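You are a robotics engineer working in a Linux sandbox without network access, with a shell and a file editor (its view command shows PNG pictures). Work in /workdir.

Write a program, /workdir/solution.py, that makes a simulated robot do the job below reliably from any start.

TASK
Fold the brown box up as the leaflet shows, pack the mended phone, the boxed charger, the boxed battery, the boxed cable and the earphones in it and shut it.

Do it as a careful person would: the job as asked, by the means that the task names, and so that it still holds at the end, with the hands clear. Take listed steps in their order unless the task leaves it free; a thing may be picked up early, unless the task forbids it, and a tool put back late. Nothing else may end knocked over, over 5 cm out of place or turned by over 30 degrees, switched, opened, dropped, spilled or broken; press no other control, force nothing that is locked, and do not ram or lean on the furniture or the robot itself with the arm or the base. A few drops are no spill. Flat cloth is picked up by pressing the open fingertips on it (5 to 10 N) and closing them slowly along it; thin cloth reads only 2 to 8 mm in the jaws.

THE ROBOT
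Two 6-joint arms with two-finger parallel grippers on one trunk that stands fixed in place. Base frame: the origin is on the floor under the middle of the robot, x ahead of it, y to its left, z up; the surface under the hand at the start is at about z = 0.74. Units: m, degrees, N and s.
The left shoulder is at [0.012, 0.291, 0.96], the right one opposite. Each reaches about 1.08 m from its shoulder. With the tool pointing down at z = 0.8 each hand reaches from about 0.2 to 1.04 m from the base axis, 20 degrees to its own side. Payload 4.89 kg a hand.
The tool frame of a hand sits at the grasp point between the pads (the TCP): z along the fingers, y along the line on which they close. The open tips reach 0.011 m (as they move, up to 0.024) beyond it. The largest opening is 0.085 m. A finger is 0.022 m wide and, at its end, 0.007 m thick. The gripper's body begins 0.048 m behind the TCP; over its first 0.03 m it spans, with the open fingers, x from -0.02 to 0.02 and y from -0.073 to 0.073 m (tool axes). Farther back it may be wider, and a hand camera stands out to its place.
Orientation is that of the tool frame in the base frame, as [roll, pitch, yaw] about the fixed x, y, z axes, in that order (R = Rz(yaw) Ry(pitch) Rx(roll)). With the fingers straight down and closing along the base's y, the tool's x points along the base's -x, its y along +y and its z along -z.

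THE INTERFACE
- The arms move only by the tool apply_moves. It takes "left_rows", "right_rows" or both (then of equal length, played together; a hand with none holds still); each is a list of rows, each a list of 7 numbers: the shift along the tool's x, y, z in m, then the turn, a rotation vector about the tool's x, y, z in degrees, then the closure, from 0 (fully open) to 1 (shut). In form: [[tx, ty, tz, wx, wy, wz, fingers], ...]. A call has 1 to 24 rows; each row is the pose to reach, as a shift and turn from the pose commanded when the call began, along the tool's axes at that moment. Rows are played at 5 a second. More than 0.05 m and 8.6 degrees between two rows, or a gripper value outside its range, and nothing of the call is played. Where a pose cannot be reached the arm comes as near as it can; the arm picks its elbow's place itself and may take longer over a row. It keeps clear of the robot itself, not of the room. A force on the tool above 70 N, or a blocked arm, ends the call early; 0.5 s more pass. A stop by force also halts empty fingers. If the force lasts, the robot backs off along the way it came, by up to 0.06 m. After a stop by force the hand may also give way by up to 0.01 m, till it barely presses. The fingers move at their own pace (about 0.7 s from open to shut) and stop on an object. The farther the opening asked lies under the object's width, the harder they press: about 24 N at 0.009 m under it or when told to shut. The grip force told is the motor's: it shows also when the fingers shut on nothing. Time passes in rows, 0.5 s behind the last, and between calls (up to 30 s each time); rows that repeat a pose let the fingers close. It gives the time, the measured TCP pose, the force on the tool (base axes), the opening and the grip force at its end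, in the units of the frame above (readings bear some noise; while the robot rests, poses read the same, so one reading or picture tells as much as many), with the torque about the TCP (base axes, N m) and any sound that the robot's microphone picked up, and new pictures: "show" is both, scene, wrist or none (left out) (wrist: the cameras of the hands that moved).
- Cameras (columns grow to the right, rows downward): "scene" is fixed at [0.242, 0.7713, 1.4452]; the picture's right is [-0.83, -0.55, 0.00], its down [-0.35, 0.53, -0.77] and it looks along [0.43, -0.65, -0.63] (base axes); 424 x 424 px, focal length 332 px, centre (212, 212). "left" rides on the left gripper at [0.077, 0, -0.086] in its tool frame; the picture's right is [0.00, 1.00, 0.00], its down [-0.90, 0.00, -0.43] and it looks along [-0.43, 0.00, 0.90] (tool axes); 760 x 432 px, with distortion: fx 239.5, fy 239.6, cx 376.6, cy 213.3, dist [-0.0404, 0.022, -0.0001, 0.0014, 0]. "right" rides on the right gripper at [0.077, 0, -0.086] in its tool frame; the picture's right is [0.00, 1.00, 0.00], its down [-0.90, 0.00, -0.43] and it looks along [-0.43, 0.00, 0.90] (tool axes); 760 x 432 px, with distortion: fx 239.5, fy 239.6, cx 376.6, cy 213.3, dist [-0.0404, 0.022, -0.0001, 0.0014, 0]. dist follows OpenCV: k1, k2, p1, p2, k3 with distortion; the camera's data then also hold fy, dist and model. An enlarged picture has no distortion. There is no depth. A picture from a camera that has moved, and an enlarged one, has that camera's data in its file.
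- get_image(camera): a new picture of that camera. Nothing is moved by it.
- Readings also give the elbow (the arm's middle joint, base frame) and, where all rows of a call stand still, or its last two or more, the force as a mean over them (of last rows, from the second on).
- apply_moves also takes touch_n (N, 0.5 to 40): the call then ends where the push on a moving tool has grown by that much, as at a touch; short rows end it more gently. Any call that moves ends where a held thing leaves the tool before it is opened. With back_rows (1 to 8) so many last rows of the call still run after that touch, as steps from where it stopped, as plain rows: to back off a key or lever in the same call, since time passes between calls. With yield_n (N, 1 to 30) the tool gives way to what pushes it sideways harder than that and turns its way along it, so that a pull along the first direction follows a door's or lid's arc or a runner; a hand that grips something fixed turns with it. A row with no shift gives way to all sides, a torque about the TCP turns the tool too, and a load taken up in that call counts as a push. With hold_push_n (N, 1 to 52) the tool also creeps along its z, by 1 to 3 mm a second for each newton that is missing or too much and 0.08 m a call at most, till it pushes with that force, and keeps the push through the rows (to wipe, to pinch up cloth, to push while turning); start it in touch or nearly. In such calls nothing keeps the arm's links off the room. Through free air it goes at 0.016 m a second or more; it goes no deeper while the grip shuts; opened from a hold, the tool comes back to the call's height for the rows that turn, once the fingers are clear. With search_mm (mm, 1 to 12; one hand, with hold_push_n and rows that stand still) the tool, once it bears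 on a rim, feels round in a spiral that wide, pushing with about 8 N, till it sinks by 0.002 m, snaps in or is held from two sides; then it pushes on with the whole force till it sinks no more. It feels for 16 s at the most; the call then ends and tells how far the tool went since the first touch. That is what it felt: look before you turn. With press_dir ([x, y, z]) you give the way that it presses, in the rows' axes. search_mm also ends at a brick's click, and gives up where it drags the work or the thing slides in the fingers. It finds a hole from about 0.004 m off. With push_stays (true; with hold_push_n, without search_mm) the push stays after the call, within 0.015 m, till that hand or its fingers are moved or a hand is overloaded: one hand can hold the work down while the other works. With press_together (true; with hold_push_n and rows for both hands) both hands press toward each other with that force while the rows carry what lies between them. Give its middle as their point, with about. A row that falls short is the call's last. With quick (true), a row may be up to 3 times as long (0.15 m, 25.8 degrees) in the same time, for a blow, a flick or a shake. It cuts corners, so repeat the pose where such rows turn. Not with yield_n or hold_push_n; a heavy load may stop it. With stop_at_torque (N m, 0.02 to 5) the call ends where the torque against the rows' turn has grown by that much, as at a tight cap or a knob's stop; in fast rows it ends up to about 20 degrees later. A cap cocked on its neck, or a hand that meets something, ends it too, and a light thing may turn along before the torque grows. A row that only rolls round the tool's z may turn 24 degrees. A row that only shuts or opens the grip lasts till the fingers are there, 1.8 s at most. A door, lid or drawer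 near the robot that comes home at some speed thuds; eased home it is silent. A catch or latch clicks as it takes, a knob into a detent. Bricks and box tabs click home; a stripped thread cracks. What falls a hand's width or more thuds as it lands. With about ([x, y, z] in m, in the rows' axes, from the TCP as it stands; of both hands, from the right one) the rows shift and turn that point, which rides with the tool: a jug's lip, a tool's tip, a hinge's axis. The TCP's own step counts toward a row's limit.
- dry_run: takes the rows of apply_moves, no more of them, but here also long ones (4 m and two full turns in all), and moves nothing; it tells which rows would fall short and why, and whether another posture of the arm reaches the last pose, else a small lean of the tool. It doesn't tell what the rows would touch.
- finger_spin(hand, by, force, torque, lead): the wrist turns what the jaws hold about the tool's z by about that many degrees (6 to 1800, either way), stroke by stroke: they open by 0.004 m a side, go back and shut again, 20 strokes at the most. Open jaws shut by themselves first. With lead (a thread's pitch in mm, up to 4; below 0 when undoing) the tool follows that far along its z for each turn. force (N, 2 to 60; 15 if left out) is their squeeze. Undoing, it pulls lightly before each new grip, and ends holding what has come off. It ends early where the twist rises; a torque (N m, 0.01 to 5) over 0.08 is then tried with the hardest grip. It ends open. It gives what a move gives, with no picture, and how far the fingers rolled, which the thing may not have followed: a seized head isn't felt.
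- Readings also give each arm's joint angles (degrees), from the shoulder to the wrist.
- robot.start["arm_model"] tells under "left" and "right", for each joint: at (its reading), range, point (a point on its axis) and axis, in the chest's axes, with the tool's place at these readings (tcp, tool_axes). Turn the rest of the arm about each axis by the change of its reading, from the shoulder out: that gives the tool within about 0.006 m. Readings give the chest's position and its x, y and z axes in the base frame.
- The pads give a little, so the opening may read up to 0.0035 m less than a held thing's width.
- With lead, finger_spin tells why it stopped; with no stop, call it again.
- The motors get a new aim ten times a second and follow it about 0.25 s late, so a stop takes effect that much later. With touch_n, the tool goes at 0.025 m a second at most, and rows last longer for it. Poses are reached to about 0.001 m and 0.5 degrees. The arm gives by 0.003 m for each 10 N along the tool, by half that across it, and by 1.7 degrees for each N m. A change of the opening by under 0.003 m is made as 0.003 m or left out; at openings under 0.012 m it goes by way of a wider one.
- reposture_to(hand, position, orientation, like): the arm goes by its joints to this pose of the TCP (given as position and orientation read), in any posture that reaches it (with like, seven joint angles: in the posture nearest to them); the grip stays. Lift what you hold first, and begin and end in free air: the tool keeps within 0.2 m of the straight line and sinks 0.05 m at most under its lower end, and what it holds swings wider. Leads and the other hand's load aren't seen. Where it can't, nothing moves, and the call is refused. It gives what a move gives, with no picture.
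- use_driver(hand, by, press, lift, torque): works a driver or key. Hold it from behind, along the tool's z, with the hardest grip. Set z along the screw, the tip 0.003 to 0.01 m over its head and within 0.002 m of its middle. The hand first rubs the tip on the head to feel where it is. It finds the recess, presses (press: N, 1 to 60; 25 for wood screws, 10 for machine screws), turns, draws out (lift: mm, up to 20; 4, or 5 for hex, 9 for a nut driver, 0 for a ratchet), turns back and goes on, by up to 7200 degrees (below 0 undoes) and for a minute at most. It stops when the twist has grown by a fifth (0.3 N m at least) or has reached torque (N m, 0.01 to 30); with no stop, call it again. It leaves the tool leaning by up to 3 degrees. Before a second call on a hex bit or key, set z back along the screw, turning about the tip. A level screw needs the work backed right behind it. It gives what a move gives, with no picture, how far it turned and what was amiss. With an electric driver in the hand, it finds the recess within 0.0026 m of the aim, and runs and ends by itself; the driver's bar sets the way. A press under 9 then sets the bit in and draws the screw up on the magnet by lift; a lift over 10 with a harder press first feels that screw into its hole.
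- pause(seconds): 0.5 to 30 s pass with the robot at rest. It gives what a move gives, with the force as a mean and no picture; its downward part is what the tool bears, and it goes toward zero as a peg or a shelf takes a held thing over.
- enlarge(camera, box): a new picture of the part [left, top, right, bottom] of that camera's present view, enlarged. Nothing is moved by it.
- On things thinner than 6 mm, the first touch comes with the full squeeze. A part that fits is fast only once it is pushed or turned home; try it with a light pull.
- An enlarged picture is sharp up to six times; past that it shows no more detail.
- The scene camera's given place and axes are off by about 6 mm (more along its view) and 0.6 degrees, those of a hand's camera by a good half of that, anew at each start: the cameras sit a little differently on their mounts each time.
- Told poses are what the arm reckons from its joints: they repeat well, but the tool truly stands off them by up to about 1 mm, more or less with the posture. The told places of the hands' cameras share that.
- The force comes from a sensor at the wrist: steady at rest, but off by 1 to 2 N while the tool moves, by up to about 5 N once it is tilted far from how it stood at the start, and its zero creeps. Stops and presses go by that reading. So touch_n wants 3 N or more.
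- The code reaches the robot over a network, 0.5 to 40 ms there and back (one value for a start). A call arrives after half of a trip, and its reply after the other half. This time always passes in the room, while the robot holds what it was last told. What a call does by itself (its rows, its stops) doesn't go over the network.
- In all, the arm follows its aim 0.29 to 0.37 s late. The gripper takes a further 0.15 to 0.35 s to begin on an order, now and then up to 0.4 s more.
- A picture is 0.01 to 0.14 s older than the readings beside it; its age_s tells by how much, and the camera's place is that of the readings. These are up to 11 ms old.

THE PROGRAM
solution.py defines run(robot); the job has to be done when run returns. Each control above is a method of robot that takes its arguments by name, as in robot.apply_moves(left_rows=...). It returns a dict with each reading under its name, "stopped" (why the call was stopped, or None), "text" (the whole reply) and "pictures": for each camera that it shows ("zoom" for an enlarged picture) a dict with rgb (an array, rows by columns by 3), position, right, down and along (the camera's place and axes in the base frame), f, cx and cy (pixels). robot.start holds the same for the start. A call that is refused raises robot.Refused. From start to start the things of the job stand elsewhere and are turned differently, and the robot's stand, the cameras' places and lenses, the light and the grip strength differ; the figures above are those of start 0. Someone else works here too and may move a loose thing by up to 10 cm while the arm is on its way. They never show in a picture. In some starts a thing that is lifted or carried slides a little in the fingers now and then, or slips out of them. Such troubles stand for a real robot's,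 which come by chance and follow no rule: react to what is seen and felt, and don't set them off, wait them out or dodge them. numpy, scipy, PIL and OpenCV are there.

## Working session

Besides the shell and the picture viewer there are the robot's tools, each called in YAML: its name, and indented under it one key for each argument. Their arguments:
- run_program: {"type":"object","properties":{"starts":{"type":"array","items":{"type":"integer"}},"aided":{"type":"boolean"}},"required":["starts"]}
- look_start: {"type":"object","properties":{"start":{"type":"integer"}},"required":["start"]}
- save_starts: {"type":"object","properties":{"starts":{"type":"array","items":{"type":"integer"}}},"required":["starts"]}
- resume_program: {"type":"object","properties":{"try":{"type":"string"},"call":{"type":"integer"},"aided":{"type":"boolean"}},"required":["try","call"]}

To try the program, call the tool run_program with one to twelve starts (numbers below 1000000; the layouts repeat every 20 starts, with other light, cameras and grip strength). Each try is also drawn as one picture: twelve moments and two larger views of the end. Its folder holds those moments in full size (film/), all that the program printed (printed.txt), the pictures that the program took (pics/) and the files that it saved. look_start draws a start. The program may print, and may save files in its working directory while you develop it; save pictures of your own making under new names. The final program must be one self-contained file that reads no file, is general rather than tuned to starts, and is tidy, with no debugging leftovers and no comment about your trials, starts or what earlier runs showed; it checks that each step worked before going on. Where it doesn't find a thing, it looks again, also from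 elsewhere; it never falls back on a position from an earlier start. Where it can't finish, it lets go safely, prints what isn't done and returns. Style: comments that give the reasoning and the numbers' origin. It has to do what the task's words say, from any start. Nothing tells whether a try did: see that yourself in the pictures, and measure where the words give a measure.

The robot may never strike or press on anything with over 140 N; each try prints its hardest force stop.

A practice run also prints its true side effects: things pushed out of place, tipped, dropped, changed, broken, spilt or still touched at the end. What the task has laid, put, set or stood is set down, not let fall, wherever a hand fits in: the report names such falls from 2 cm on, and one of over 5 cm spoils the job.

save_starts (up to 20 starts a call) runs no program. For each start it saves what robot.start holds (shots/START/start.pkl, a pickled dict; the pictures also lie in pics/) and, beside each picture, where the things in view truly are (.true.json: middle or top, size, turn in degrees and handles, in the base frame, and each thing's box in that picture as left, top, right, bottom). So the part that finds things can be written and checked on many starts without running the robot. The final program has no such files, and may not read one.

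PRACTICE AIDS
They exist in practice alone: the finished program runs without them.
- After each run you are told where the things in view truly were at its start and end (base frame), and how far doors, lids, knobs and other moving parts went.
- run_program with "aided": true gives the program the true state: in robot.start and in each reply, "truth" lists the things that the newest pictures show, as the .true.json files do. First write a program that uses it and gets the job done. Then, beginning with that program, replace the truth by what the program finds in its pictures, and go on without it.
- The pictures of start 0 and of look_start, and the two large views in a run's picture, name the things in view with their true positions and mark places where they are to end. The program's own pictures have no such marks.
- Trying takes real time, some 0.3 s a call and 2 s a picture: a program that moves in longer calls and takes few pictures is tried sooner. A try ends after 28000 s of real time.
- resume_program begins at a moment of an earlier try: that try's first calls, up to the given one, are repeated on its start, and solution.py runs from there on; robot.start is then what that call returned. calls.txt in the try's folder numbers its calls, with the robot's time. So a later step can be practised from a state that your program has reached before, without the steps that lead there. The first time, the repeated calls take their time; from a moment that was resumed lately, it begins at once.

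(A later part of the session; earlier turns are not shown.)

```bash
cd /workdir; cat src/g_rig.py src/h_steps.py
```

```text
# ---------------------------------------------------------------------------------------------- moving

class Rig:
    """The robot's two hands, driven by poses in the base frame."""

    def __init__(self, robot):
        self.robot, self.readings = robot, dict(robot.start)
        self.arms = {hand: Arm(robot.start, hand) for hand in HANDS}
        self.mounts = {camera: np.zeros(6) for camera in HANDS + ('scene',)}
        self.at = {hand: self.measured(hand) for hand in HANDS}   # the poses last commanded
        self.sounds = ''

    def note(self, reply):
        self.readings.update(reply)
        self.sounds += str(reply.get('heard') or '')
        return reply

    def measured(self, hand):
        R = Rotation.from_euler('xyz', self.readings[hand + '_orientation'], degrees=True).as_matrix()
        return Pose(np.array(self.readings[hand + '_position']), R, min(self.width(hand), OPEN))

    def width(self, hand):
        return 1000 * self.readings[hand + '_grip_width']

    def force(self, hand):
        return np.array(self.readings[hand + '_ft_force'])

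    def balls(self, hand):
        return self.arms[hand].hull([self.at[hand]])[0][0]

    def view(self, camera, picture=None):
        if picture is None:
            picture = self.note(self.robot.get_image(camera=camera))['pictures'][camera]
        view = View(picture, camera, self.mounts)
        for hand in HANDS:
            shown = Arm.LINKS if hand == camera else slice(None)
            view.hide(self.balls(hand)[shown], Arm.RADII[shown])
        return view

    def wait(self, seconds):
        self.note(self.robot.pause(seconds=seconds))

    def play(self, paths, step=0.04, rest=0, **options):
        """Take each hand through its poses, by at most step (m) a row, then stand for rest rows.

        Returns why the robot stopped early, or None.
        """
        rows = {hand: [self.at[hand]] for hand in paths}
        for goals in zip(*paths.values()):
            legs = [(rows[hand][-1], goal) for hand, goal in zip(paths, goals)]
            count = int(np.ceil(max(max(np.linalg.norm(b.p - a.p) / step, angle_between(a.R, b.R) / 8, 1)
                                    for a, b in legs) - 1e-6))
            for hand, (a, b) in zip(paths, legs):
                spin = Rotation.from_matrix(a.R.T @ b.R).as_rotvec()
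                rows[hand] += [Pose(a.p + (b.p - a.p) * k, a.R @ cv2.Rodrigues(spin * k)[0], b.w)
                               for k in np.arange(1, count + 1) / count]
        rows = {hand: poses[1:] + poses[-1:] * rest for hand, poses in rows.items()}
        for first in range(0, len(next(iter(rows.values()))), 24):
            batch = {hand: poses[first:first + 24] for hand, poses in rows.items()}
            stopped = self.note(self.robot.apply_moves(
                **{hand + '_rows': [self.row(hand, pose) for pose in poses] for hand, poses in batch.items()},
                **options))['stopped']
            for hand, poses in batch.items():
                goal, now, force = poses[-1], self.measured(hand), self.force(hand)
                if 'hold_push_n' in options:
                    # The command lies deeper than the tool by the arm's give: 0.3 mm/N along it, 0.2 across.
                    goal = goal._replace(p=now.p - now.R @ ([2e-4, 2e-4, 3e-4] * (force @ now.R)))
                elif stopped:
                    goal = now._replace(w=goal.w)
                elif np.linalg.norm(now.p - goal.p) > 0.006 + 0.0004 * np.linalg.norm(force):
                    goal, stopped = now._replace(w=goal.w), 'the arm fell short of its pose'
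                self.at[hand] = goal
            if stopped:
                return stopped
        return None

    def row(self, hand, pose):
        p, R, _ = self.at[hand]
        spin = np.degrees(Rotation.from_matrix(R.T @ pose.R).as_rotvec())
        return [float(value) for value in (*((pose.p - p) @ R), *spin, 1 - pose.w / OPEN)]

    def move(self, hand, *poses, **options):
        """A move that nothing is expected to stop."""
        stopped = self.play({hand: poses}, **options)
        if stopped:
            raise Failed(f'the {hand} hand was stopped: {stopped}')

    def touch(self, hand, pose, newtons=3, step=0.002):
        """Go slowly toward a pose; tells whether something was touched on the way."""
        return self.play({hand: [pose]}, step, touch_n=newtons) is not None

    def push(self, hand, way, newtons, rows=6):
        """Creep along a direction of the base frame until the tool pushes that hard, and keep pushing."""
        self.play({hand: [self.at[hand]]}, rest=rows, hold_push_n=newtons, push_stays=True,
                  press_dir=[float(value) for value in way @ self.at[hand].R])

    def squeeze(self, hand, pose, **options):
        """A move with card between the jaws. Card that gives way reads as lost, so such a stop is gone past."""
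        for _ in range(4):
            stopped = self.play({hand: [pose]}, **options)
            if not stopped:
                return
            if 'held thing' not in stopped:
                raise Failed(f'the {hand} hand was stopped: {stopped}')

    def grip(self, hand, w):
        self.squeeze(hand, self.at[hand]._replace(w=w), rest=3)

    def resync(self, hand):
        """In free air the measured pose is the commanded one; this clears what contacts have left over."""
        self.at[hand] = self.measured(hand)._replace(w=self.at[hand].w)


def aimed(eye, target, side):
    """The open hand with its camera at eye, on the given level side of the tool, looking at the target.

    The target shows 12 degrees above the middle of the picture, clear of the fingers.
    """
    sight = unit(target - eye)
    y = unit(np.cross(sight, side))
    z = turn(y, 13) @ sight
    R = np.array([np.cross(y, z), y, z]).T
    return Pose(eye - R @ CAMERA, R, OPEN)


# ---------------------------------------------------------------------------------------------- the leaflet's steps
#
# The creases spring back to about 0.6 of the angle that they were held at for some seconds, so every panel is
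# bent well past its place. The blank weighs little and slides at a newton or two, so while one hand works, the
# other pins it to the bench with a fingertip.

IN_TRAY = [(u, v) for u in (-35, 0, 35) for v in (-70, -40, 40, 70)]
ON_LID = [(u, v) for u in (160, 200, 235) for v in (-70, -40, 40, 70)]


class Step:
    """One move of the leaflet, laid out in the box's frame so that either hand can make it."""
    spots = IN_TRAY        # where the other hand may pin the box
    focus = (0, 0, 0)      # over which point the result is looked at
    variants = ()          # ways to hold the tool for it
    result = {}            # the crease angles to expect afterwards

    def keys(self, box, variant):
        """Poses that span the room that the working hand needs; the first is where it begins."""
        raise NotImplementedError

    def supported(self, box, room):
        return True

    def do(self, job, hand, variant):
        raise NotImplementedError

    def done(self, box):
        raise NotImplementedError


class Fold(Step):
    """Raise a flat panel by its cut edge and bend it over.

    No finger gets under card that lies on the bench. The rubber pad of an open finger is pressed against the
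    edge instead, and lifts it by friction. That crease keeps about 13 degrees, enough for the pad to come in
    again lower down and push the panel over from behind.
    """

    def __init__(self, panel, length, places, preload, peak, seconds, rest, least, spots, also=()):
        self.name, self.panel, self.length = panel, panel, length
        self.preload, self.peak, self.seconds, self.least, self.spots = preload, peak, seconds, least, spots
        self.out = PANELS[panel].out
        self.variants = [(np.array([*place, 0.0]), lean(self.out, 3) @ upright(flip * self.out))
                         for place in places for flip in (1, -1)]
        self.focus = (200, 0, 0) if spots is ON_LID else (0, 0, 0)
        self.result = {panel: rest, **dict(also)}
        self.high = 0.62 * length   # the pad's tip stays this low, so that the panel's edge stays on the pad

    def pad(self, box, variant, d, z):
        """The outer finger's pad tip, d mm out from the crease and z mm over the bench."""
        crease, R = variant
        return box.pose(crease + self.out * d + Z * z, R, OPEN, pad=self.out)

    def finish(self):
        """Where the pad goes on from upright, and its way back, as (d, z)."""
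        L = self.length
        if self.peak > 150:
            return [(-0.44 * L, self.high), (-0.73 * L, 0.86 * self.high), (-0.78 * L, 0.2 * L)], [
                (-0.67 * L, 0.67 * L), (28, 0.7 * L), (28, 75)]
        a = np.radians(self.peak)
        return [((self.high - 1.5) / np.tan(a) + 1.5 / np.sin(a), self.high)], [(28, 0.7 * L), (28, 75)]

    def keys(self, box, variant):
        L, (over, back) = self.length, self.finish()
        return [self.pad(box, variant, d, z)
                for d, z in [(L + 9, 75), (L + 9, 1), (L / 3, self.high), over[-1], back[0]]]

    def supported(self, box, room):
        """The finger needs the bench under it where it comes down beside the edge."""
        return room.depth(box.world(self.variants[0][0] + self.out * (self.length + 10))) > 0.015

    def lift(self, job, hand, variant):
        rig, box, L = job.rig, job.box, self.length
        out = box.axes @ self.out
        rig.move(hand, self.pad(box, variant, L + 6, 12))
        if not rig.touch(hand, self.pad(box, variant, L + 6, -6)):
            raise Failed(f'found no bench beside the {self.panel}')
        free = rig.force(hand)
        for rows in (11, 5, 5):
            rig.push(hand, -out, self.preload, rows)
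            if (rig.force(hand) - free) @ out > 0.75 * self.preload:
                break
        if abs((rig.measured(hand).p - self.pad(box, variant, L, 0).p) @ out) > 0.008:
            raise Failed(f'the edge of the {self.panel} was not where it was seen')
        # The pad follows the edge's own circle about the crease, which keeps the preload.
        start = rig.at[hand]
        arc = [start._replace(p=start.p + (Z * (L * np.sin(a) + 1.5 * (1 - np.cos(a)))
                                           - out * (L * (1 - np.cos(a)) + 1.5 * np.sin(a))) / 1000)
               for a in np.radians(np.linspace(0, 35, 19)[1:])]
        rig.move(hand, *arc)
        rig.move(hand, self.pad(box, variant, L + 9, 0.55 * L), step=0.01)
        rig.resync(hand)

    def bend(self, job, hand, variant):
        rig, box, L = job.rig, job.box, self.length
        angle, shift = box[self.panel], 0.0
        if angle < 8:
            self.lift(job, hand, variant)
            angle = 13.0
        low = max(4.5, min(L * np.sin(np.radians(angle)) - 14, self.high - 8))
        rig.move(hand, self.pad(box, variant, L + 9, low))
        if angle < 25:
            # A panel this flat is stiff against a level push, so a touch tells just where its edge is.
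            if not rig.touch(hand, self.pad(box, variant, L - 10, low)):
                raise Failed(f'the {self.panel} did not come up')
            edge = self.pad(box, variant, L * np.cos(np.radians(angle)) + 0.4, low)
            shift = 1000 * (rig.measured(hand).p - edge.p) @ box.axes @ self.out
            shift = np.clip(shift, -3, 3)
        way = []
        for a in np.radians(np.arange(min(angle, 80), 81, 6)):
            z = low + L * (np.sin(a) - np.sin(np.radians(angle))) - 3 * np.sin(a)
            way.append((L * np.cos(a) + 1.5 * np.sin(a) - 1.5, np.clip(z, low, self.high)))
        over, back = self.finish()
        rig.move(hand, *[self.pad(box, variant, d + shift, z) for d, z in way + over], step=0.008, rest=1)
        rig.wait(self.seconds)
        rig.move(hand, *[self.pad(box, variant, d + shift, z) for d, z in back], step=0.012)

    do = bend

    def done(self, box):
        return box[self.panel] >= self.least


class Ears(Step):
    """Sweep a side's two ears in with a shut fingertip, then set the side upright again."""

    def __init__(self, side):
        self.name, self.side = named(side, 'ears'), side
        self.ears = {named(side, 'front ear'): -1, named(side, 'back ear'): 1}
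        self.variants = [upright(jaws) for jaws in (X, -X, Y, -Y)]
        self.result = {**dict.fromkeys(self.ears, 85.0), named(side, 'side'): 92.0}

    def behind(self, box, R, end, angle, z):
        """The fingertip (22 by 14 mm) against the back of an ear; near its crease at last, to fit in the corner."""
        a = np.radians(angle)
        along = np.array([end * np.cos(a), -self.side * np.sin(a), 0])
        back = np.array([end * np.sin(a), self.side * np.cos(a), 0])
        return box.pose([end * 78.2, self.side * 111.5, z] + along * np.interp(angle, [30, 110], [44, 28])
                        + back * (1.5 + 11 * abs(back @ R[:, 0]) + 7 * abs(back @ R[:, 1])), R)

    def keys(self, box, R):
        return [self.behind(box, R, end, angle, z) for end in (-1, 1)
                for angle, z in ((-60, 70), (-60, 8), (30, 8), (148, 8))]

    def do(self, job, hand, R):
        rig, box = job.rig, job.box
        for ear, end in self.ears.items():
            if box[ear] < 75:
                first = max(min(box[ear], 40) - 24, -70)
                rig.move(hand, self.behind(box, R, end, first, 70), self.behind(box, R, end, first, 52))
                if rig.touch(hand, self.behind(box, R, end, first, 8), 5, 0.005):
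                    raise Failed(f'the finger came down on the {ear}')
                rig.play({hand: [self.behind(box, R, end, angle, 8) for angle in np.linspace(first, 148, 17)[1:]]},
                         rest=2, touch_n=10)
                rig.wait(6)
                rig.move(hand, *[self.behind(box, R, end, angle, 8) for angle in np.linspace(148, 60, 6)[1:]],
                         self.behind(box, R, end, 60, 70))
        # The ears' lower edges stop the side on the base just past upright.
        thick = 11 * abs(R[1, 0]) + 7 * abs(R[1, 1])
        above, beside, against = (box.pose([0, self.side * (v + thick), z], R) for v, z in ((129, 70), (129, 25), (108, 25)))
        rig.move(hand, above, beside)
        rig.touch(hand, against)
        rig.move(hand, beside, above)

    def done(self, box):
        return all(box[ear] >= 70 for ear in self.ears) and box[named(self.side, 'side')] > 83


class FrontWall(Fold):
    """Raise the front wall, roll its top and inner wall over the ears, and press the tabs into their slots."""

    def __init__(self):
        super().__init__('front wall', 96, [(-81.5, v) for v in (0, -20, 20)], 9, 170, 5, 90.0, 83, IN_TRAY)
        self.high = 82
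        self.result = {'front wall': 90.0, 'wall top': 90.0, 'inner wall': 90.0,
                       **{named(s, part): 90.0 for s in (1, -1) for part in ('side', 'front ear')}}

    def finish(self):
        """The wall stops upright against the sides; going on over it creases the wall top."""
        return ([(-8, 85), (-16, 85), (-22, 82), (-28, 76), (-32, 68), (-36, 58), (-36, 48)],
                [(-30, 100), (70, 105)])

    def inner(self, box, variant, u, z, w=30.0):
        """The tip of the pad that is farther into the tray."""
        crease, R = variant
        return box.pose([u, crease[1], z], lean(X, 3) @ R, w, pad=X)

    def keys(self, box, variant):
        return super().keys(box, variant) + [self.inner(box, variant, -135, 105), self.inner(box, variant, -54, 15)]

    def do(self, job, hand, variant):
        rig = job.rig
        if job.box['wall top'] < 25:
            self.bend(job, hand, variant)
        box = job.box
        # Let go, the wall leans out with its upper part upright. The back of the inner finger pushes that over
        # and down, and the outer finger comes down outside the wall.
        rig.move(hand, self.inner(box, variant, -135, 105), self.inner(box, variant, -135, 72), rest=2)
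        rig.move(hand, *[self.inner(box, variant, u, z) for u, z in ((-75, 72), (-58, 66))], step=0.006)
        rig.move(hand, *[self.inner(box, variant, -54, z) for z in (55, 15)], step=0.003, rest=1)
        # Closing the jaws on the two walls (10 mm together) brings the tabs over their slots.
        for w in (22, 16, 12, 10):
            rig.squeeze(hand, self.inner(box, variant, w - 84, 15, w), step=0.002, rest=3)
        rig.squeeze(hand, self.inner(box, variant, -58, 15, 40), rest=3)
        rig.move(hand, self.inner(box, variant, -58, 80, 40))
        crease, R = variant
        over = box.pose([-78, crease[1], 62], lean(X, 3) @ R)
        rig.move(hand, raised(over, 0.015), over, rest=2)
        rig.sounds = ''
        if not rig.touch(hand, raised(over, -0.02), 5, 0.003):
            raise Failed('the wall top was not under the finger')
        rig.push(hand, -Z, 23, 9)
        rig.move(hand, raised(over, 0.02))

    def done(self, box):
        return box['front wall'] > 83 and box['wall top'] + box['inner wall'] > 160


def on_lid(back_wall, lid, along, inward):
    """A point `along` mm out from the lid's crease and `inward` mm off its middle plane, at these crease angles."""
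    a = np.radians([back_wall, back_wall + lid, back_wall + lid + 90])
    return [81.5, 0, CARD / 2] + np.array([np.cos(a), 0 * a, np.sin(a)]) @ [45.3, along, inward]


class BackWall(Step):
    """Stand the back wall up, by a wing. It sinks back half way, which leaves the tray open for packing."""
    name, focus = 'back wall', (30, 0, 0)
    variants = [(side, flip) for side in (-1, 1) for flip in (1, -1)]
    result = {'back wall': 42.0}

    def pinch(self, box, variant, angle, w, back=0, lid=3):
        """The jaws on the wing; the tool pitches with the lid but lags it, to keep the hand high over the tray."""
        side, flip = variant
        slope = np.clip(90 - box[named(side, 'wing')], -10, 28)
        R = turn(Y, -angle - lid) @ lean(side * Y, slope) @ turn(Y, 5 + 20 * angle / 90) @ upright(flip * Y)
        a = np.radians(slope)
        point = on_lid(angle, lid, 70, 34 * np.cos(a)) + side * Y * (107 + 34 * np.sin(a)) - R[:, 2] * back
        return Pose(box.world(point), box.axes @ R, w)

    def keys(self, box, variant):
        first = box['back wall']
        return [self.pinch(box, variant, *key)
                for key in ((first, 32, 70, 0), (first, 32, 0, 0), (45, 0), (87, 0), (48, 32, 70, 0))]

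    def do(self, job, hand, variant):
        rig, box, first = job.rig, job.box, job.box['back wall']
        rig.move(hand, self.pinch(box, variant, first, 32, 40, 0))
        if rig.touch(hand, self.pinch(box, variant, first, 32, 0, 0), 5, 0.005):
            raise Failed('the fingers met the wing on their way round it')
        rig.grip(hand, 0)
        if rig.width(hand) < 0.8:
            raise Failed('the fingers missed the wing')
        # The lid leads by 3 degrees, so that it is the back wall's crease that gives and not the lid's.
        rig.move(hand, *[self.pinch(box, variant, angle, 0) for angle in np.linspace(first, 87, 16)[1:]])
        rig.wait(7)
        rig.move(hand, *[self.pinch(box, variant, angle, 0, lid=0) for angle in np.linspace(87, 48, 8)[1:]])
        rig.grip(hand, 32)
        rig.move(hand, self.pinch(box, variant, 48, 32, 70, 0))

    def done(self, box):
        return box['back wall'] > 30


class Shut(Step):
    """Both hands press the wings in and carry the lid over by them; then a fingertip presses it home.

    The box has no catch. The wings, which were bent only so far that they still spring outward, hold the lid
    down by rubbing on the sides; for that very reason both have to be held in until they are inside.
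    """
    name, spots, focus = 'lid', None, (0, 0, 0)
    variants = [(side, one, two) for side in (1, -1) for one in (1, -1) for two in (1, -1)]
    result = {'back wall': 90.0, 'lid': 90.5,
              **{named(s, part): angle for s in (1, -1) for part, angle in (('wing', 88.0), ('back ear', 90.0))}}

    @staticmethod
    def both(box, variant, back_wall, lid, v, up=0):
        """The rear corner of each hand's outer pad on its wing, v mm from the box's middle, hands leaning out."""
        side, *flips = variant
        return {hand: box.pose(on_lid(back_wall, lid, 118, 14) + [-11, s * v, up],
                               lean(s * Y, 40) @ upright(flip * Y), OPEN, pad=s * Y)
                for hand, s, flip in zip(HANDS, (side, -side), flips)}

    def keys(self, box, variant):
        first = box['back wall'], box['lid']
        return [self.both(box, variant, *key) for key in (
            (*first, 145, 80), (*first, 145), (*first, 104), (90, 0, 104), (90, 70, 104), (90, 70, 150, 60))]

    def carry(self, job, variant):
        rig, box = job.rig, job.box
        first = box['back wall'], box['lid']

        def go(keys, step, **options):
            poses = [self.both(box, variant, *key) for key in keys]
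            stopped = rig.play({hand: [pair[hand] for pair in poses] for hand in HANDS}, step, **options)
            if stopped:
                raise Failed(f'the lid could not be carried over: {stopped}')

        go([(*first, 145, 30)], 0.04)
        go([(*first, 145)], 0.005, touch_n=5)
        go([(*first, 104)], 0.005, rest=1)
        if box['back wall'] < 85:
            go([(angle, 0, 104) for angle in np.linspace(first[0], 90, 8)[1:]], 0.01)
        go([(90, angle, 104) for angle in np.linspace(max(first[1], 0), 70, 17)[1:]], 0.01, rest=2)
        go([(90, 70, 125)], 0.005, rest=1)
        go([(90, 70, 150, 60)], 0.04)

    @staticmethod
    def press(box, R, lid):
        return box.pose(on_lid(90, lid, 125, -CARD / 2), R)

    def done(self, box):
        return box['lid'] > 87 and box['back wall'] > 85


def leaflet():
    """The steps up to packing, stage by stage; within a stage the order is free.

    Edge preloads are about the least at which the pad does not slip: more for a shorter lever.
    """
    sides = [Fold(named(s, 'side'), 45, [(u, s * 111.5) for u in (0, -35, 35)], 12, 170, 7, 94.0, 86, IN_TRAY,
                  also={named(s, 'front ear'): -39.0, named(s, 'back ear'): -39.0}) for s in (-1, 1)]
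    wings = [Fold(named(s, 'wing'), 35, [(u, s * 107) for u in (212, 192, 232)], 14, 112, 7, 58.0, 48, ON_LID)
             for s in (-1, 1)]
    # The flap must rest 7 degrees past square, or it lands on the front wall instead of passing inside it.
    flap = Fold('flap', 36.7, [(280.3, v) for v in (0, -25, 25, -55, 55)], 16, 170, 14, 101.0, 98.5, ON_LID)
    return [sides, [Ears(1), Ears(-1)], [FrontWall()], wings + [flap], [BackWall()]]
```

```bash
cd /workdir; cat src/i_plan.py; cat dev/core.py
```

```text
# ---------------------------------------------------------------------------------------------- planning

Plan = namedtuple('Plan', 'score hand variant pin')   # pin: the other hand's spot and tool axes in the box's frame
ENOUGH = 0.03   # gaps wider than this are all equally good, m

PIN_AXES = [(slope, lean(heading(way), slope) @ upright(heading(way + spin)))
            for slope in (25, 38, 50) for way in range(0, 360, 45) for spin in (90, -90, 0, 180)]


def pinning(box, pin, z=CARD + 4):
    (u, v), R = pin
    return box.pose([u, v, z], R)


class Planner:
    """Chooses hands, tool attitudes, routes and places for the box that keep clear of everything."""

    def __init__(self, arms, room):
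        self.arms, self.room, self.pins = arms, room, {}

    def check(self, hand, poses, clutter=True):
        """The hulls, and each pose's margin to the arm's limits and the room; below zero is of no use."""
        balls, margin = self.arms[hand].hull(poses)
        return balls, np.minimum(margin, self.room.gap(balls, clutter))

    def follow(self, hand, poses, clutter=True):
        """The same for poses to be gone through without letting go: one margin for all."""
        balls, margin = self.check(hand, poses, clutter)
        rolls = self.arms[hand].roll(np.array([q.p for q in poses]), np.array([q.R for q in poses]))
        return balls, margin.min() if len(poses) < 2 or abs(np.diff(rolls)).max() < 170 else -1.0

    @staticmethod
    def card_gap(balls, *boxes):
        """Each pose's gap between the hand and the panels that stand up."""
        rim = np.vstack([box.rim() for box in boxes])
        standing = cKDTree(np.vstack([rim[rim[:, 2] > TABLE + 0.012], [0, 0, -1]]))
        return (standing.query(balls[..., Arm.HAND, :])[0] - Arm.RADII[Arm.HAND]).min(-1) - CARD / 2000

    def pin_choices(self, step, box):
        """The pinning poses that clear the box's own walls, most upright first. They hold wherever the box is."""
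        key = (step.name, tuple(round(box[name] / 20) for name in PANELS))
        if key not in self.pins:
            pins = [(slope, (spot, R)) for slope, R in PIN_AXES for spot in step.spots]
            balls = self.arms['left'].hull([pinning(box, pin) for _, pin in pins])[0]
            gap = self.card_gap(balls, box, box.but(step.result))
            self.pins[key] = [(slope, pin) for (slope, pin), fits in zip(pins, gap > 0.006) if fits]
        return self.pins[key]

    def plan(self, step, box, pinned=None, first=False):
        """The best way to make a step, or None. pinned is the hand and the pin that are in place already."""
        if not step.supported(box, self.room):
            return None
        if step.spots is None:
            return self.plan_both(step, box)
        options = []
        for hand, (rank, variant) in itertools.product(HANDS, enumerate(step.variants)):
            balls, margin = self.follow(hand, step.keys(box, variant))
            if margin > 0:
                options.append((min(margin, ENOUGH) - 0.001 * rank, hand, variant, balls))
        options.sort(key=lambda option: -option[0])
        best, usable = None, {}
        for score, hand, variant, balls in options:
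            other = OTHER[hand]
            if best and score + 0.008 * bool(pinned and pinned[0] == other) <= best.score:
                continue
            if other not in usable:
                choices = list(self.pin_choices(step, box))
                if pinned and pinned[0] == other and pinned[1][0] in step.spots:
                    choices.append((-5, pinned[1]))
                hulls, margins = self.check(other, [pinning(box, pin) for _, pin in choices])
                above = self.check(other, [pinning(box, pin, 75) for _, pin in choices])[1]
                fits = np.flatnonzero(np.minimum(margins, above) > 0)
                usable[other] = [choices[k] for k in fits], hulls[fits], np.minimum(margins, above)[fits]
            choices, hulls, margins = usable[other]
            if not choices:
                continue
            apart = np.full(len(choices), np.inf)
            for radius in np.unique(Arm.RADII.round(2)):
                alike = Arm.RADII.round(2) == radius
                near = cKDTree(balls[:, alike].reshape(-1, 3)).query(hulls[:, 6:], distance_upper_bound=0.16)[0]
                apart = np.minimum(apart, (near - Arm.RADII[6:]).min(1) - Arm.RADII[alike].max())
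            margins = np.minimum(margins, apart - 0.004)
            scores = np.minimum(margins, score) - 0.00025 * (np.array([slope for slope, _ in choices]) - 25)
            k = np.argmax(np.where(margins > 0, scores + 0.01 * np.minimum(margins, 0.06), -1))
            if margins[k] > 0 and (best is None or scores[k] > best.score):
                best = Plan(scores[k], hand, variant, choices[k][1])
                if first and best.score > 0.008:
                    break
        return best

    def plan_both(self, step, box):
        best = None
        for rank, variant in enumerate(step.variants):
            keys = step.keys(box, variant)
            (left, one), (right, two) = (self.follow(hand, [key[hand] for key in keys]) for hand in HANDS)
            margin = min(one, two, gaps(left, Arm.RADII, right, Arm.RADII).min(), ENOUGH)
            if margin > 0 and (best is None or margin - 0.001 * rank > best.score):
                best = Plan(margin - 0.001 * rank, None, variant, None)
        return best

    def route(self, hand, a, b, others, box, clutter=True):
        """Poses from a to b that keep clear of the room, the other arm and the box, or None."""
        arm = self.arms[hand]

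        def margins(poses):
            balls, margin = self.check(hand, poses, clutter)
            return np.min([margin, gaps(balls, Arm.RADII, others, Arm.RADII), self.card_gap(balls, box)], 0)

        needed = min(0.012, *(margins([a, b]) - 0.004))
        rest = self.rest(hand, box)
        for vias in ([], [rest]):
            for height in (0, TABLE + 0.14, TABLE + 0.2, TABLE + 0.27):
                stops = [a] + [raised(q, height - q.p[2]) if q.p[2] < height else q for q in [a, *vias, b]] + [b]
                path = [pose for one, two in zip(stops, stops[1:]) if one is not two for pose in arm.line(one, two)]
                if margins(path).min() >= needed:
                    return path
        return None

    def rest(self, hand, box):
        """Where a hand waits: high, drawn in and away from the box."""
        arm = self.arms[hand]
        poses = [Pose(arm.base + 0.4 * heading(way) + Z * 0.08, upright(heading(way + 90)), OPEN)
                 for way in range(-40, 41, 10)]
        away = np.array([np.linalg.norm((q.p - box.world([40, 0, 0]))[:2]) for q in poses])
        return poses[np.argmax(np.minimum(away, 0.4) + 10 * np.minimum(self.check(hand, poses)[1], ENOUGH)
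                               - 0.002 * abs(np.arange(-4, 5) - 2 * arm.inward))]

    def viewpoints(self, hand, at, others, target, points, height):
        """Camera poses over the target, those that show most of the points with the least travel first."""
        home = unit((self.arms[hand].base - target) * [1, 1, 0])
        asides = [home * k for k in (0, 0.06, 0.13, 0.22, 0.32)] + [np.cross(Z, home) * k for k in (-0.07, 0.07)]
        options = [(aside, aimed(target + aside + Z * height, target, heading(way)))
                   for aside in asides for way in range(0, 360, 30)]
        balls, margins = self.check(hand, [pose for _, pose in options])
        margins = np.minimum(margins, gaps(balls, Arm.RADII, others, Arm.RADII))
        scored = []
        for (aside, pose), margin in zip(options, margins):
            if margin > 0.01:
                eye = pose.p + pose.R @ CAMERA
                rays = unit(points - eye)
                x, y, z = (rays @ pose.R @ CAMERA_AXES).T
                # The picture's limits and the open fingers in it, as slopes off the camera's axis.
                shown = (abs(x) < 1.4 * z) & (y > -0.83 * z) & (y < np.where(abs(x) < 0.3 * z, 0.55, 0.12) * z)
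                ahead = rays @ (others - eye).T
                beside = np.sum((others - eye) ** 2, 1) - ahead ** 2
                shown &= ~((beside < Arm.RADII ** 2) & (ahead > 0)).any(1)
                scored.append((shown.mean() - 2 * np.linalg.norm(aside) - angle_between(at.R, pose.R) / 1000, pose))
        return [pose for _, pose in sorted(scored, key=lambda entry: -entry[0])]

    def places(self, box, steps):
        """Places for the box at which all these steps can be made, nearest first, each with a way to get there."""
        middle = box.world([68, 0, 0])
        shifts = np.arange(-0.24, 0.241, 0.02)
        tries = sorted(itertools.product(shifts, shifts, range(-120, 121, 10)),
                       key=lambda t: np.hypot(t[0], t[1]) + abs(t[2]) * 0.002)
        states, state = [], box
        for step in steps:
            states.append(state)
            state = state.but(step.result)
        order = list(range(len(steps)))
        for dx, dy, spin in tries:
            centre = middle + [dx, dy, 0] - 0.068 * heading(box['yaw'] + spin)
            place = {'x': centre[0], 'y': centre[1], 'yaw': box['yaw'] + spin}
            if self.room.depth(centre) < 0.11 or self.room.box_gap(box.but(place)) < 0.015:
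                continue
            for k in order:
                if not self.workable(steps[k], states[k].but(place), quick=True):
                    order.insert(0, order.pop(order.index(k)))   # what failed here is likely to fail next door
                    break
            else:
                for k in order:
                    if not self.workable(steps[k], states[k].but(place)):
                        order.insert(0, order.pop(order.index(k)))
                        break
                else:
                    yield box.but(place)

    def workable(self, step, box, quick=False):
        """Whether a step can be made with 8 mm to spare; the quick test leaves the pinning hand out."""
        if quick and step.spots is not None:
            return step.supported(box, self.room) and any(
                self.follow(hand, step.keys(box, variant))[1] > 0.01 for hand in HANDS for variant in step.variants)
        plan = self.plan(step, box, first=True)
        return plan is not None and plan.score > 0.008

    def slide(self, box, goal):
        """A hand and its poses to slide the box to the goal by a side that stands up, or None."""
        floor = min(0.008, self.room.box_gap(box) - 0.004)

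        def between(a, b):
            start, end = a.world([68, 0, 0]), b.world([68, 0, 0])
            count = 2 + int(np.linalg.norm(end - start) / 0.015 + abs(b['yaw'] - a['yaw']) / 4)
            for k in np.linspace(0, 1, count)[1:]:
                yaw = a['yaw'] + k * (b['yaw'] - a['yaw'])
                x, y, _ = start + k * (end - start) - 0.068 * heading(yaw)
                yield a.but({'x': x, 'y': y, 'yaw': yaw})

        half = box.but({key: (box[key] + goal[key]) / 2 for key in ('x', 'y', 'yaw')})
        detours = [half.but({'x': half['x'] + far * h[0], 'y': half['y'] + far * h[1]})
                   for far in (0.05, 0.1) for h in map(heading, range(0, 360, 45))]
        for stops in [[box, goal]] + [[box, via, goal] for via in detours]:
            way = [box] + [place for a, b in zip(stops, stops[1:]) for place in between(a, b)]
            if min(map(self.room.box_gap, way)) < floor:
                continue
            best = None
            for hand, side, flip, slope in itertools.product(HANDS, (1, -1), (1, -1), (0, 25, -25)):
                if box[named(side, 'side')] > 75:
                    R = lean(X, slope) @ upright(flip * Y)
                    poses = [place.pose([0, side * 111.5, 22], R) for place in way]
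                    margin = self.follow(hand, [raised(poses[0], 0.06), *poses, raised(poses[-1], 0.06)])[1]
                    score = min(margin, ENOUGH) - abs(slope) / 3000
                    if margin > 0.003 and (best is None or score > best[0]):
                        best = (score, hand, poses)
            if best:
                return best[1:]
        return None


import glob,pickle,json,time,sys
from PIL import Image
for f in sorted(glob.glob('/workdir/src/[a-y]_*.py')): exec(compile(open(f).read(),f,'exec'))
np.set_printoptions(precision=4,suppress=True,linewidth=200)
def start(s): return pickle.load(open(f'/workdir/shots/{s}/start.pkl','rb'))
def truth(s):
    T={}
    for c in ['scene','left','right']:
        for t in json.load(open(f'/workdir/shots/{s}/pics/000_{c}.true.json'))['things']: T.setdefault(t['name'],t)
    return T
def truebox(T):
    b=T['brown box']; C=np.array(b['centre'][:2]); A=[];B=[]
    for n,t in T.items():
        k={'left side':(0,111.5),'right side':(0,-111.5),'front wall':(-81.5,0),'back wall':(81.5,0)}.get(n[10:])
        if k and 'pivot' in t: A.append(k); B.append(t['pivot'][:2])
    A=np.array(A+[(0,0)])/1000; B=np.array(B+[C]); a=A-A.mean(0); c=B-B.mean(0)
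    th=np.degrees(np.arctan2((a[:,0]*c[:,1]-a[:,1]*c[:,0]).sum(),(a*c).sum())) if len(A)>2 else b['yaw']+90
    C=B.mean(0)-turn(Z,th)[:2,:2]@A.mean(0)
    box=Box.flat(C[0],C[1],th)
    for n,t in T.items():
        k=n[10:].replace('lid wing','wing').replace('lid flap','flap')
        if 'now' in t and k in PANELS: box[k]=t['now']
    return box
def overlay(view,box,scale=1):
    im=view.rgb.copy(); im[view.hidden>0]//=2; im[...,2][view.hidden>0]+=60
    im=cv2.resize(im,None,fx=scale,fy=scale,interpolation=cv2.INTER_CUBIC)
    _,_,px,n=outline_points(view,box); off=find_edges(view,px,n,2)
    for p,o in zip(px,off): cv2.circle(im,tuple(np.round((p+.5)*scale-.5).astype(int)),1,(0,255,0) if abs(o)<1.2 else (255,0,0),-1)
    return im
def loadviews(path,s):
    D=pickle.load(open(path,'rb')); m={c:np.zeros(6) for c in('left','right','scene')}; S=start(s%20); arms={h:Arm(S,h) for h in HANDS}; V=[]
    for c,p,at in D:
        v=View(p,c,m)
        for h in HANDS:
            sh=slice(0,16) if h==c else slice(None); v.hide(arms[h].hull([Pose(*at[h])])[0][0][sh],Arm.RADII[sh])
        V.append(v)
    return V
def err(b,tb): return np.round([(b['x']-tb['x'])*1000,(b['y']-tb['y'])*1000,wrap(b['yaw']-tb['yaw'])],1)
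```

View /workdir/start0/pics/000_scene.png

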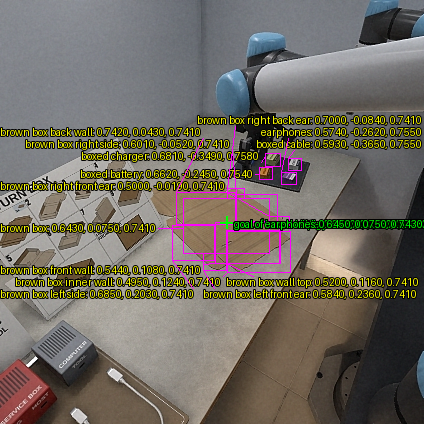

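```bash
cd /workdir; cat dev/s1.py; cat dev/t6.py; cat dev/t5.py; ls pics | head -50; ls runs/044_start1 runs/044_start1/* | head -60; python3 -c "
import json
for t in json.load(open('shots/0/pics/000_scene.true.json'))['things']: print(t)
" | cut -c1-400
```

```text
import pickle
def run(robot):
    rig=Rig(robot); data=[]
    def shot(c,p=None):
        if p is None: p=rig.note(robot.get_image(camera=c))['pictures'][c]
        data.append((c,p,dict(rig.at))); return rig.view(c,p)
    V=[shot(c,robot.start['pictures'][c]) for c in ('left','right','scene')]
    box,q=max((fit_box(V,g) for g in search_box(V,Box.flat(0.6,0,0),0.6,range(0,360,5))),key=lambda f:f[1])
    mid=box.world([60,0,0])
    for hand in HANDS:
        arm=rig.arms[hand]; other=rig.balls(OTHER[hand]); home=unit((arm.base-mid)*[1,1,0])
        for want in (0,-140*arm.inward):
            best=None
            for back in (0,0.1,0.2,0.3):
                for a in range(0,360,20):
                    A=aimed(mid+home*back+Z*0.36,mid,heading(a)); A=A._replace(p=A.p+home*0.05); B=A._replace(p=A.p-home*0.1)
                    path=arm.line(rig.at[hand],A)+[B]; balls,ok=arm.hull(path)
                    if ok.min()<0 or gaps(balls,Arm.RADII,other,Arm.RADII).min()<0.02: continue
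                    c=abs(arm.roll(A.p,A.R)-want)+back*300
                    if best is None or c<best[0]: best=(c,path,back)
            print(hand,want,best and (best[0],best[2]))
            if best:
                rig.move(hand,*best[1][:-1],rest=1); shot(hand); rig.move(hand,best[1][-1],rest=1); shot(hand)
                print(arm.roll(*rig.at[hand][:2]),rig.readings[hand+'_joint angles'][-1],(rig.balls(hand)[4]-rig.readings[hand+'_elbow']).round(3))
        park=Pose(np.array([0.42,-0.3*arm.inward,1.02]),DOWN,OPEN)
        rig.move(hand,*arm.line(rig.at[hand],park))
    pickle.dump((data[0:0]+[(c,p,{h:tuple(a) for h,a in at.items()}) for c,p,at in data]),open('survey.pkl','wb'))
exec(open('/workdir/dev/core.py').read())
ims=[];rooms={}
for s in range(20):
    S=start(s); m={c:np.zeros(6) for c in('left','right','scene')}
    class Rb: start=S
    rig=Rig(Rb); V=[rig.view(c,S['pictures'][c]) for c in ('left','right','scene')]
    b,q=max((fit_box(V,g) for g in search_box(V,Box.flat(0.6,0,0),0.6,range(0,360,5))),key=lambda f:f[1])
    b,q=fit_box(V,b,calibrate=True)
    R=Room(V,[],b); print(s,round(q,2),R.front[0][:2],round(R.front[1],3),R.wall[0][:2],round(R.wall[1],3),R.mat.mean(0)[:2],round((R.mat@R.wall[0]).min()-R.wall[1],3))
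    g=R.grid; im=np.dstack([R.agreed(np.array([v.from_above(v.rgb[...,k],g) for v in V]),0.5) for k in range(3)]).astype('u1')
    for n,d in (R.front,R.wall): im[abs(R.spots@n-d)<0.002]=(255,0,0)
    im[abs(R.free)<0.005]=(0,255,0)
    ims.append(im.transpose(1,0,2)[::-1,::-1][90:390,50:450])
Image.fromarray(np.vstack([np.hstack(ims[i:i+4]) for i in range(0,20,4)])).save('pics/t.png')
exec(open('/workdir/dev/core.py').read())
for s in (1,7,3,4,10,15):
    V=loadviews(f'runs/044_start{s}/survey.pkl',s); tb=truebox(truth(s)); D=pickle.load(open(f'runs/044_start{s}/survey.pkl','rb'))
    for c in HANDS:
        W=[v for v in V if v.camera==c]
        b,q=fit_box(W,tb,calibrate=True); b,q=fit_box(W,b,calibrate=True)
        print(s,c,round(q,2),err(b,tb),(V[0].mounts[c]*[1000,1000,1000,1,1,1]).round(1),[err(fit_box([v],b)[0],b)[:2].tolist() for v in W],[p['f'] for k,p,_ in D if k==c][0])
all_scene.png
blank.png
leaflet.png
leaflet2.png
t.png
tops.png
runs/044_start1/calls.txt
runs/044_start1/film.png
runs/044_start1/printed.txt
runs/044_start1/solution.py
runs/044_start1/survey.pkl

runs/044_start1:
calls.txt
film
film.png
pics
printed.txt
solution.py
survey.pkl

runs/044_start1/film:
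00_0s.png
01_0s.png
02_10s.png
03_10s.png
04_16s.png
05_16s.png
06_23s.png
07_23s.png
08_29s.png
09_29s.png
10_29s.png
11_29s.png

runs/044_start1/pics:
000_left.json
000_left.png
000_right.json
000_right.png
000_scene.json
000_scene.png
002_left.json
002_left.png
004_left.json
004_left.png
007_left.json
007_left.png
009_left.json
009_left.png
013_right.json
013_right.png
015_right.json
015_right.png
018_right.json
018_right.png
020_right.json
020_right.png
{'name': 'brown box', 'centre': [0.643, 0.075, 0.741], 'size': [0.223, 0.163, 0.003], 'yaw': -108.0, 'tilt': 0, 'foot_top_z': [0.74, 0.743], 'box': [183, 198, 269, 253]}
{'name': 'mended phone', 'centre': [0.765, -0.308, 0.754], 'size': [0.104, 0.043, 0.016], 'yaw': 103.0, 'tilt': 0, 'foot_top_z': [0.746, 0.762]}
{'name': 'brown box inside', 'top': [0.645, 0.075, 0.743], 'size': [0.196, 0.126], 'yaw': -108.0}
{'name': 'boxed charger', 'centre': [0.681, -0.349, 0.758], 'size': [0.056, 0.042, 0.024], 'yaw': 96.0, 'tilt': 0, 'foot_top_z': [0.746, 0.77], 'box': [265, 153, 280, 166]}
{'name': 'boxed battery', 'centre': [0.662, -0.245, 0.754], 'size': [0.056, 0.04, 0.016], 'yaw': 105.0, 'tilt': 0, 'foot_top_z': [0.746, 0.762], 'box': [259, 167, 272, 179]}
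{'name': 'boxed cable', 'centre': [0.593, -0.365, 0.755], 'size': [0.052, 0.038, 0.019], 'yaw': 102.0, 'tilt': 0, 'foot_top_z': [0.746, 0.765], 'box': [288, 158, 301, 170]}
{'name': 'earphones', 'centre': [0.574, -0.262, 0.755], 'size': [0.044, 0.04, 0.019], 'yaw': 94.0, 'tilt': 0, 'foot_top_z': [0.746, 0.765], 'box': [281, 172, 296, 184]}
{'name': 'brown box front wall', 'centre': [0.544, 0.108, 0.741], 'moves': 'turns', 'axis': [0.31, 0.95, 0.0], 'pivot': [0.566, 0.101, 0.741], 'now': -0.0, 'shut_open': [90.0, 0.0], 'box': [215, 222, 279, 263]}
{'name': 'brown box wall top', 'centre': [0.52, 0.116, 0.741], 'moves': 'turns', 'axis': [0.31, 0.95, 0.0], 'pivot': [0.523, 0.115, 0.741], 'now': -0.0, 'shut_open': [90.0, 0.0], 'box': [226, 230, 280, 263]}
{'name': 'brown box inner wall', 'centre': [0.495, 0.124, 0.741], 'handles': [[0.482, 0.128, 0.741]], 'moves': 'turns', 'axis': [0.31, 0.95, 0.0], 'pivot': [0.516, 0.117, 0.741], 'now': -0.0, 'shut_open': [90.0, 0.0], 'box': [227, 231, 290, 272]}
{'name': 'brown box right front ear', 'centre': [0.5, -0.019, 0.741], 'handles': [[0.48, -0.008, 0.741]], 'moves': 'turns', 'axis': [0.31, 0.95, 0.0], 'pivot': [0.527, -0.028, 0.741], 'now': -0.0, 'shut_open': [90.0, 0.0], 'box': [269, 216, 289, 231]}
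{'name': 'brown box left front ear', 'centre': [0.584, 0.236, 0.741], 'handles': [[0.56, 0.234, 0.741]], 'moves': 'turns', 'axis': [0.31, 0.95, 0.0], 'pivot': [0.611, 0.228, 0.741], 'now': -0.0, 'shut_open': [90.0, 0.0], 'box': [203, 253, 226, 270]}
{'name': 'brown box right side', 'centre': [0.601, -0.052, 0.741], 'moves': 'turns', 'axis': [-0.95, 0.31, 0.0], 'pivot': [0.608, -0.031, 0.741], 'now': 0.0, 'shut_open': [90.0, 0.0], 'box': [236, 194, 277, 221]}
{'name': 'brown box left side', 'centre': [0.685, 0.203, 0.741], 'moves': 'turns', 'axis': [0.95, -0.31, 0.0], 'pivot': [0.678, 0.181, 0.741], 'now': 0.0, 'shut_open': [90.0, 0.0], 'box': [172, 225, 214, 260]}
{'name': 'brown box back wall', 'centre': [0.742, 0.043, 0.741], 'moves': 'turns', 'axis': [-0.31, -0.95, 0.0], 'pivot': [0.721, 0.05, 0.741], 'now': -0.0, 'shut_open': [90.0, 0.0], 'box': [176, 192, 235, 224]}
{'name': 'brown box right back ear', 'centre': [0.7, -0.084, 0.741], 'handles': [[0.719, -0.086, 0.741]], 'moves': 'turns', 'axis': [-0.31, -0.95, 0.0], 'pivot': [0.675, -0.077, 0.741], 'now': 0.0, 'shut_open': [90.0, 0.0], 'box': [227, 188, 244, 198]}
```

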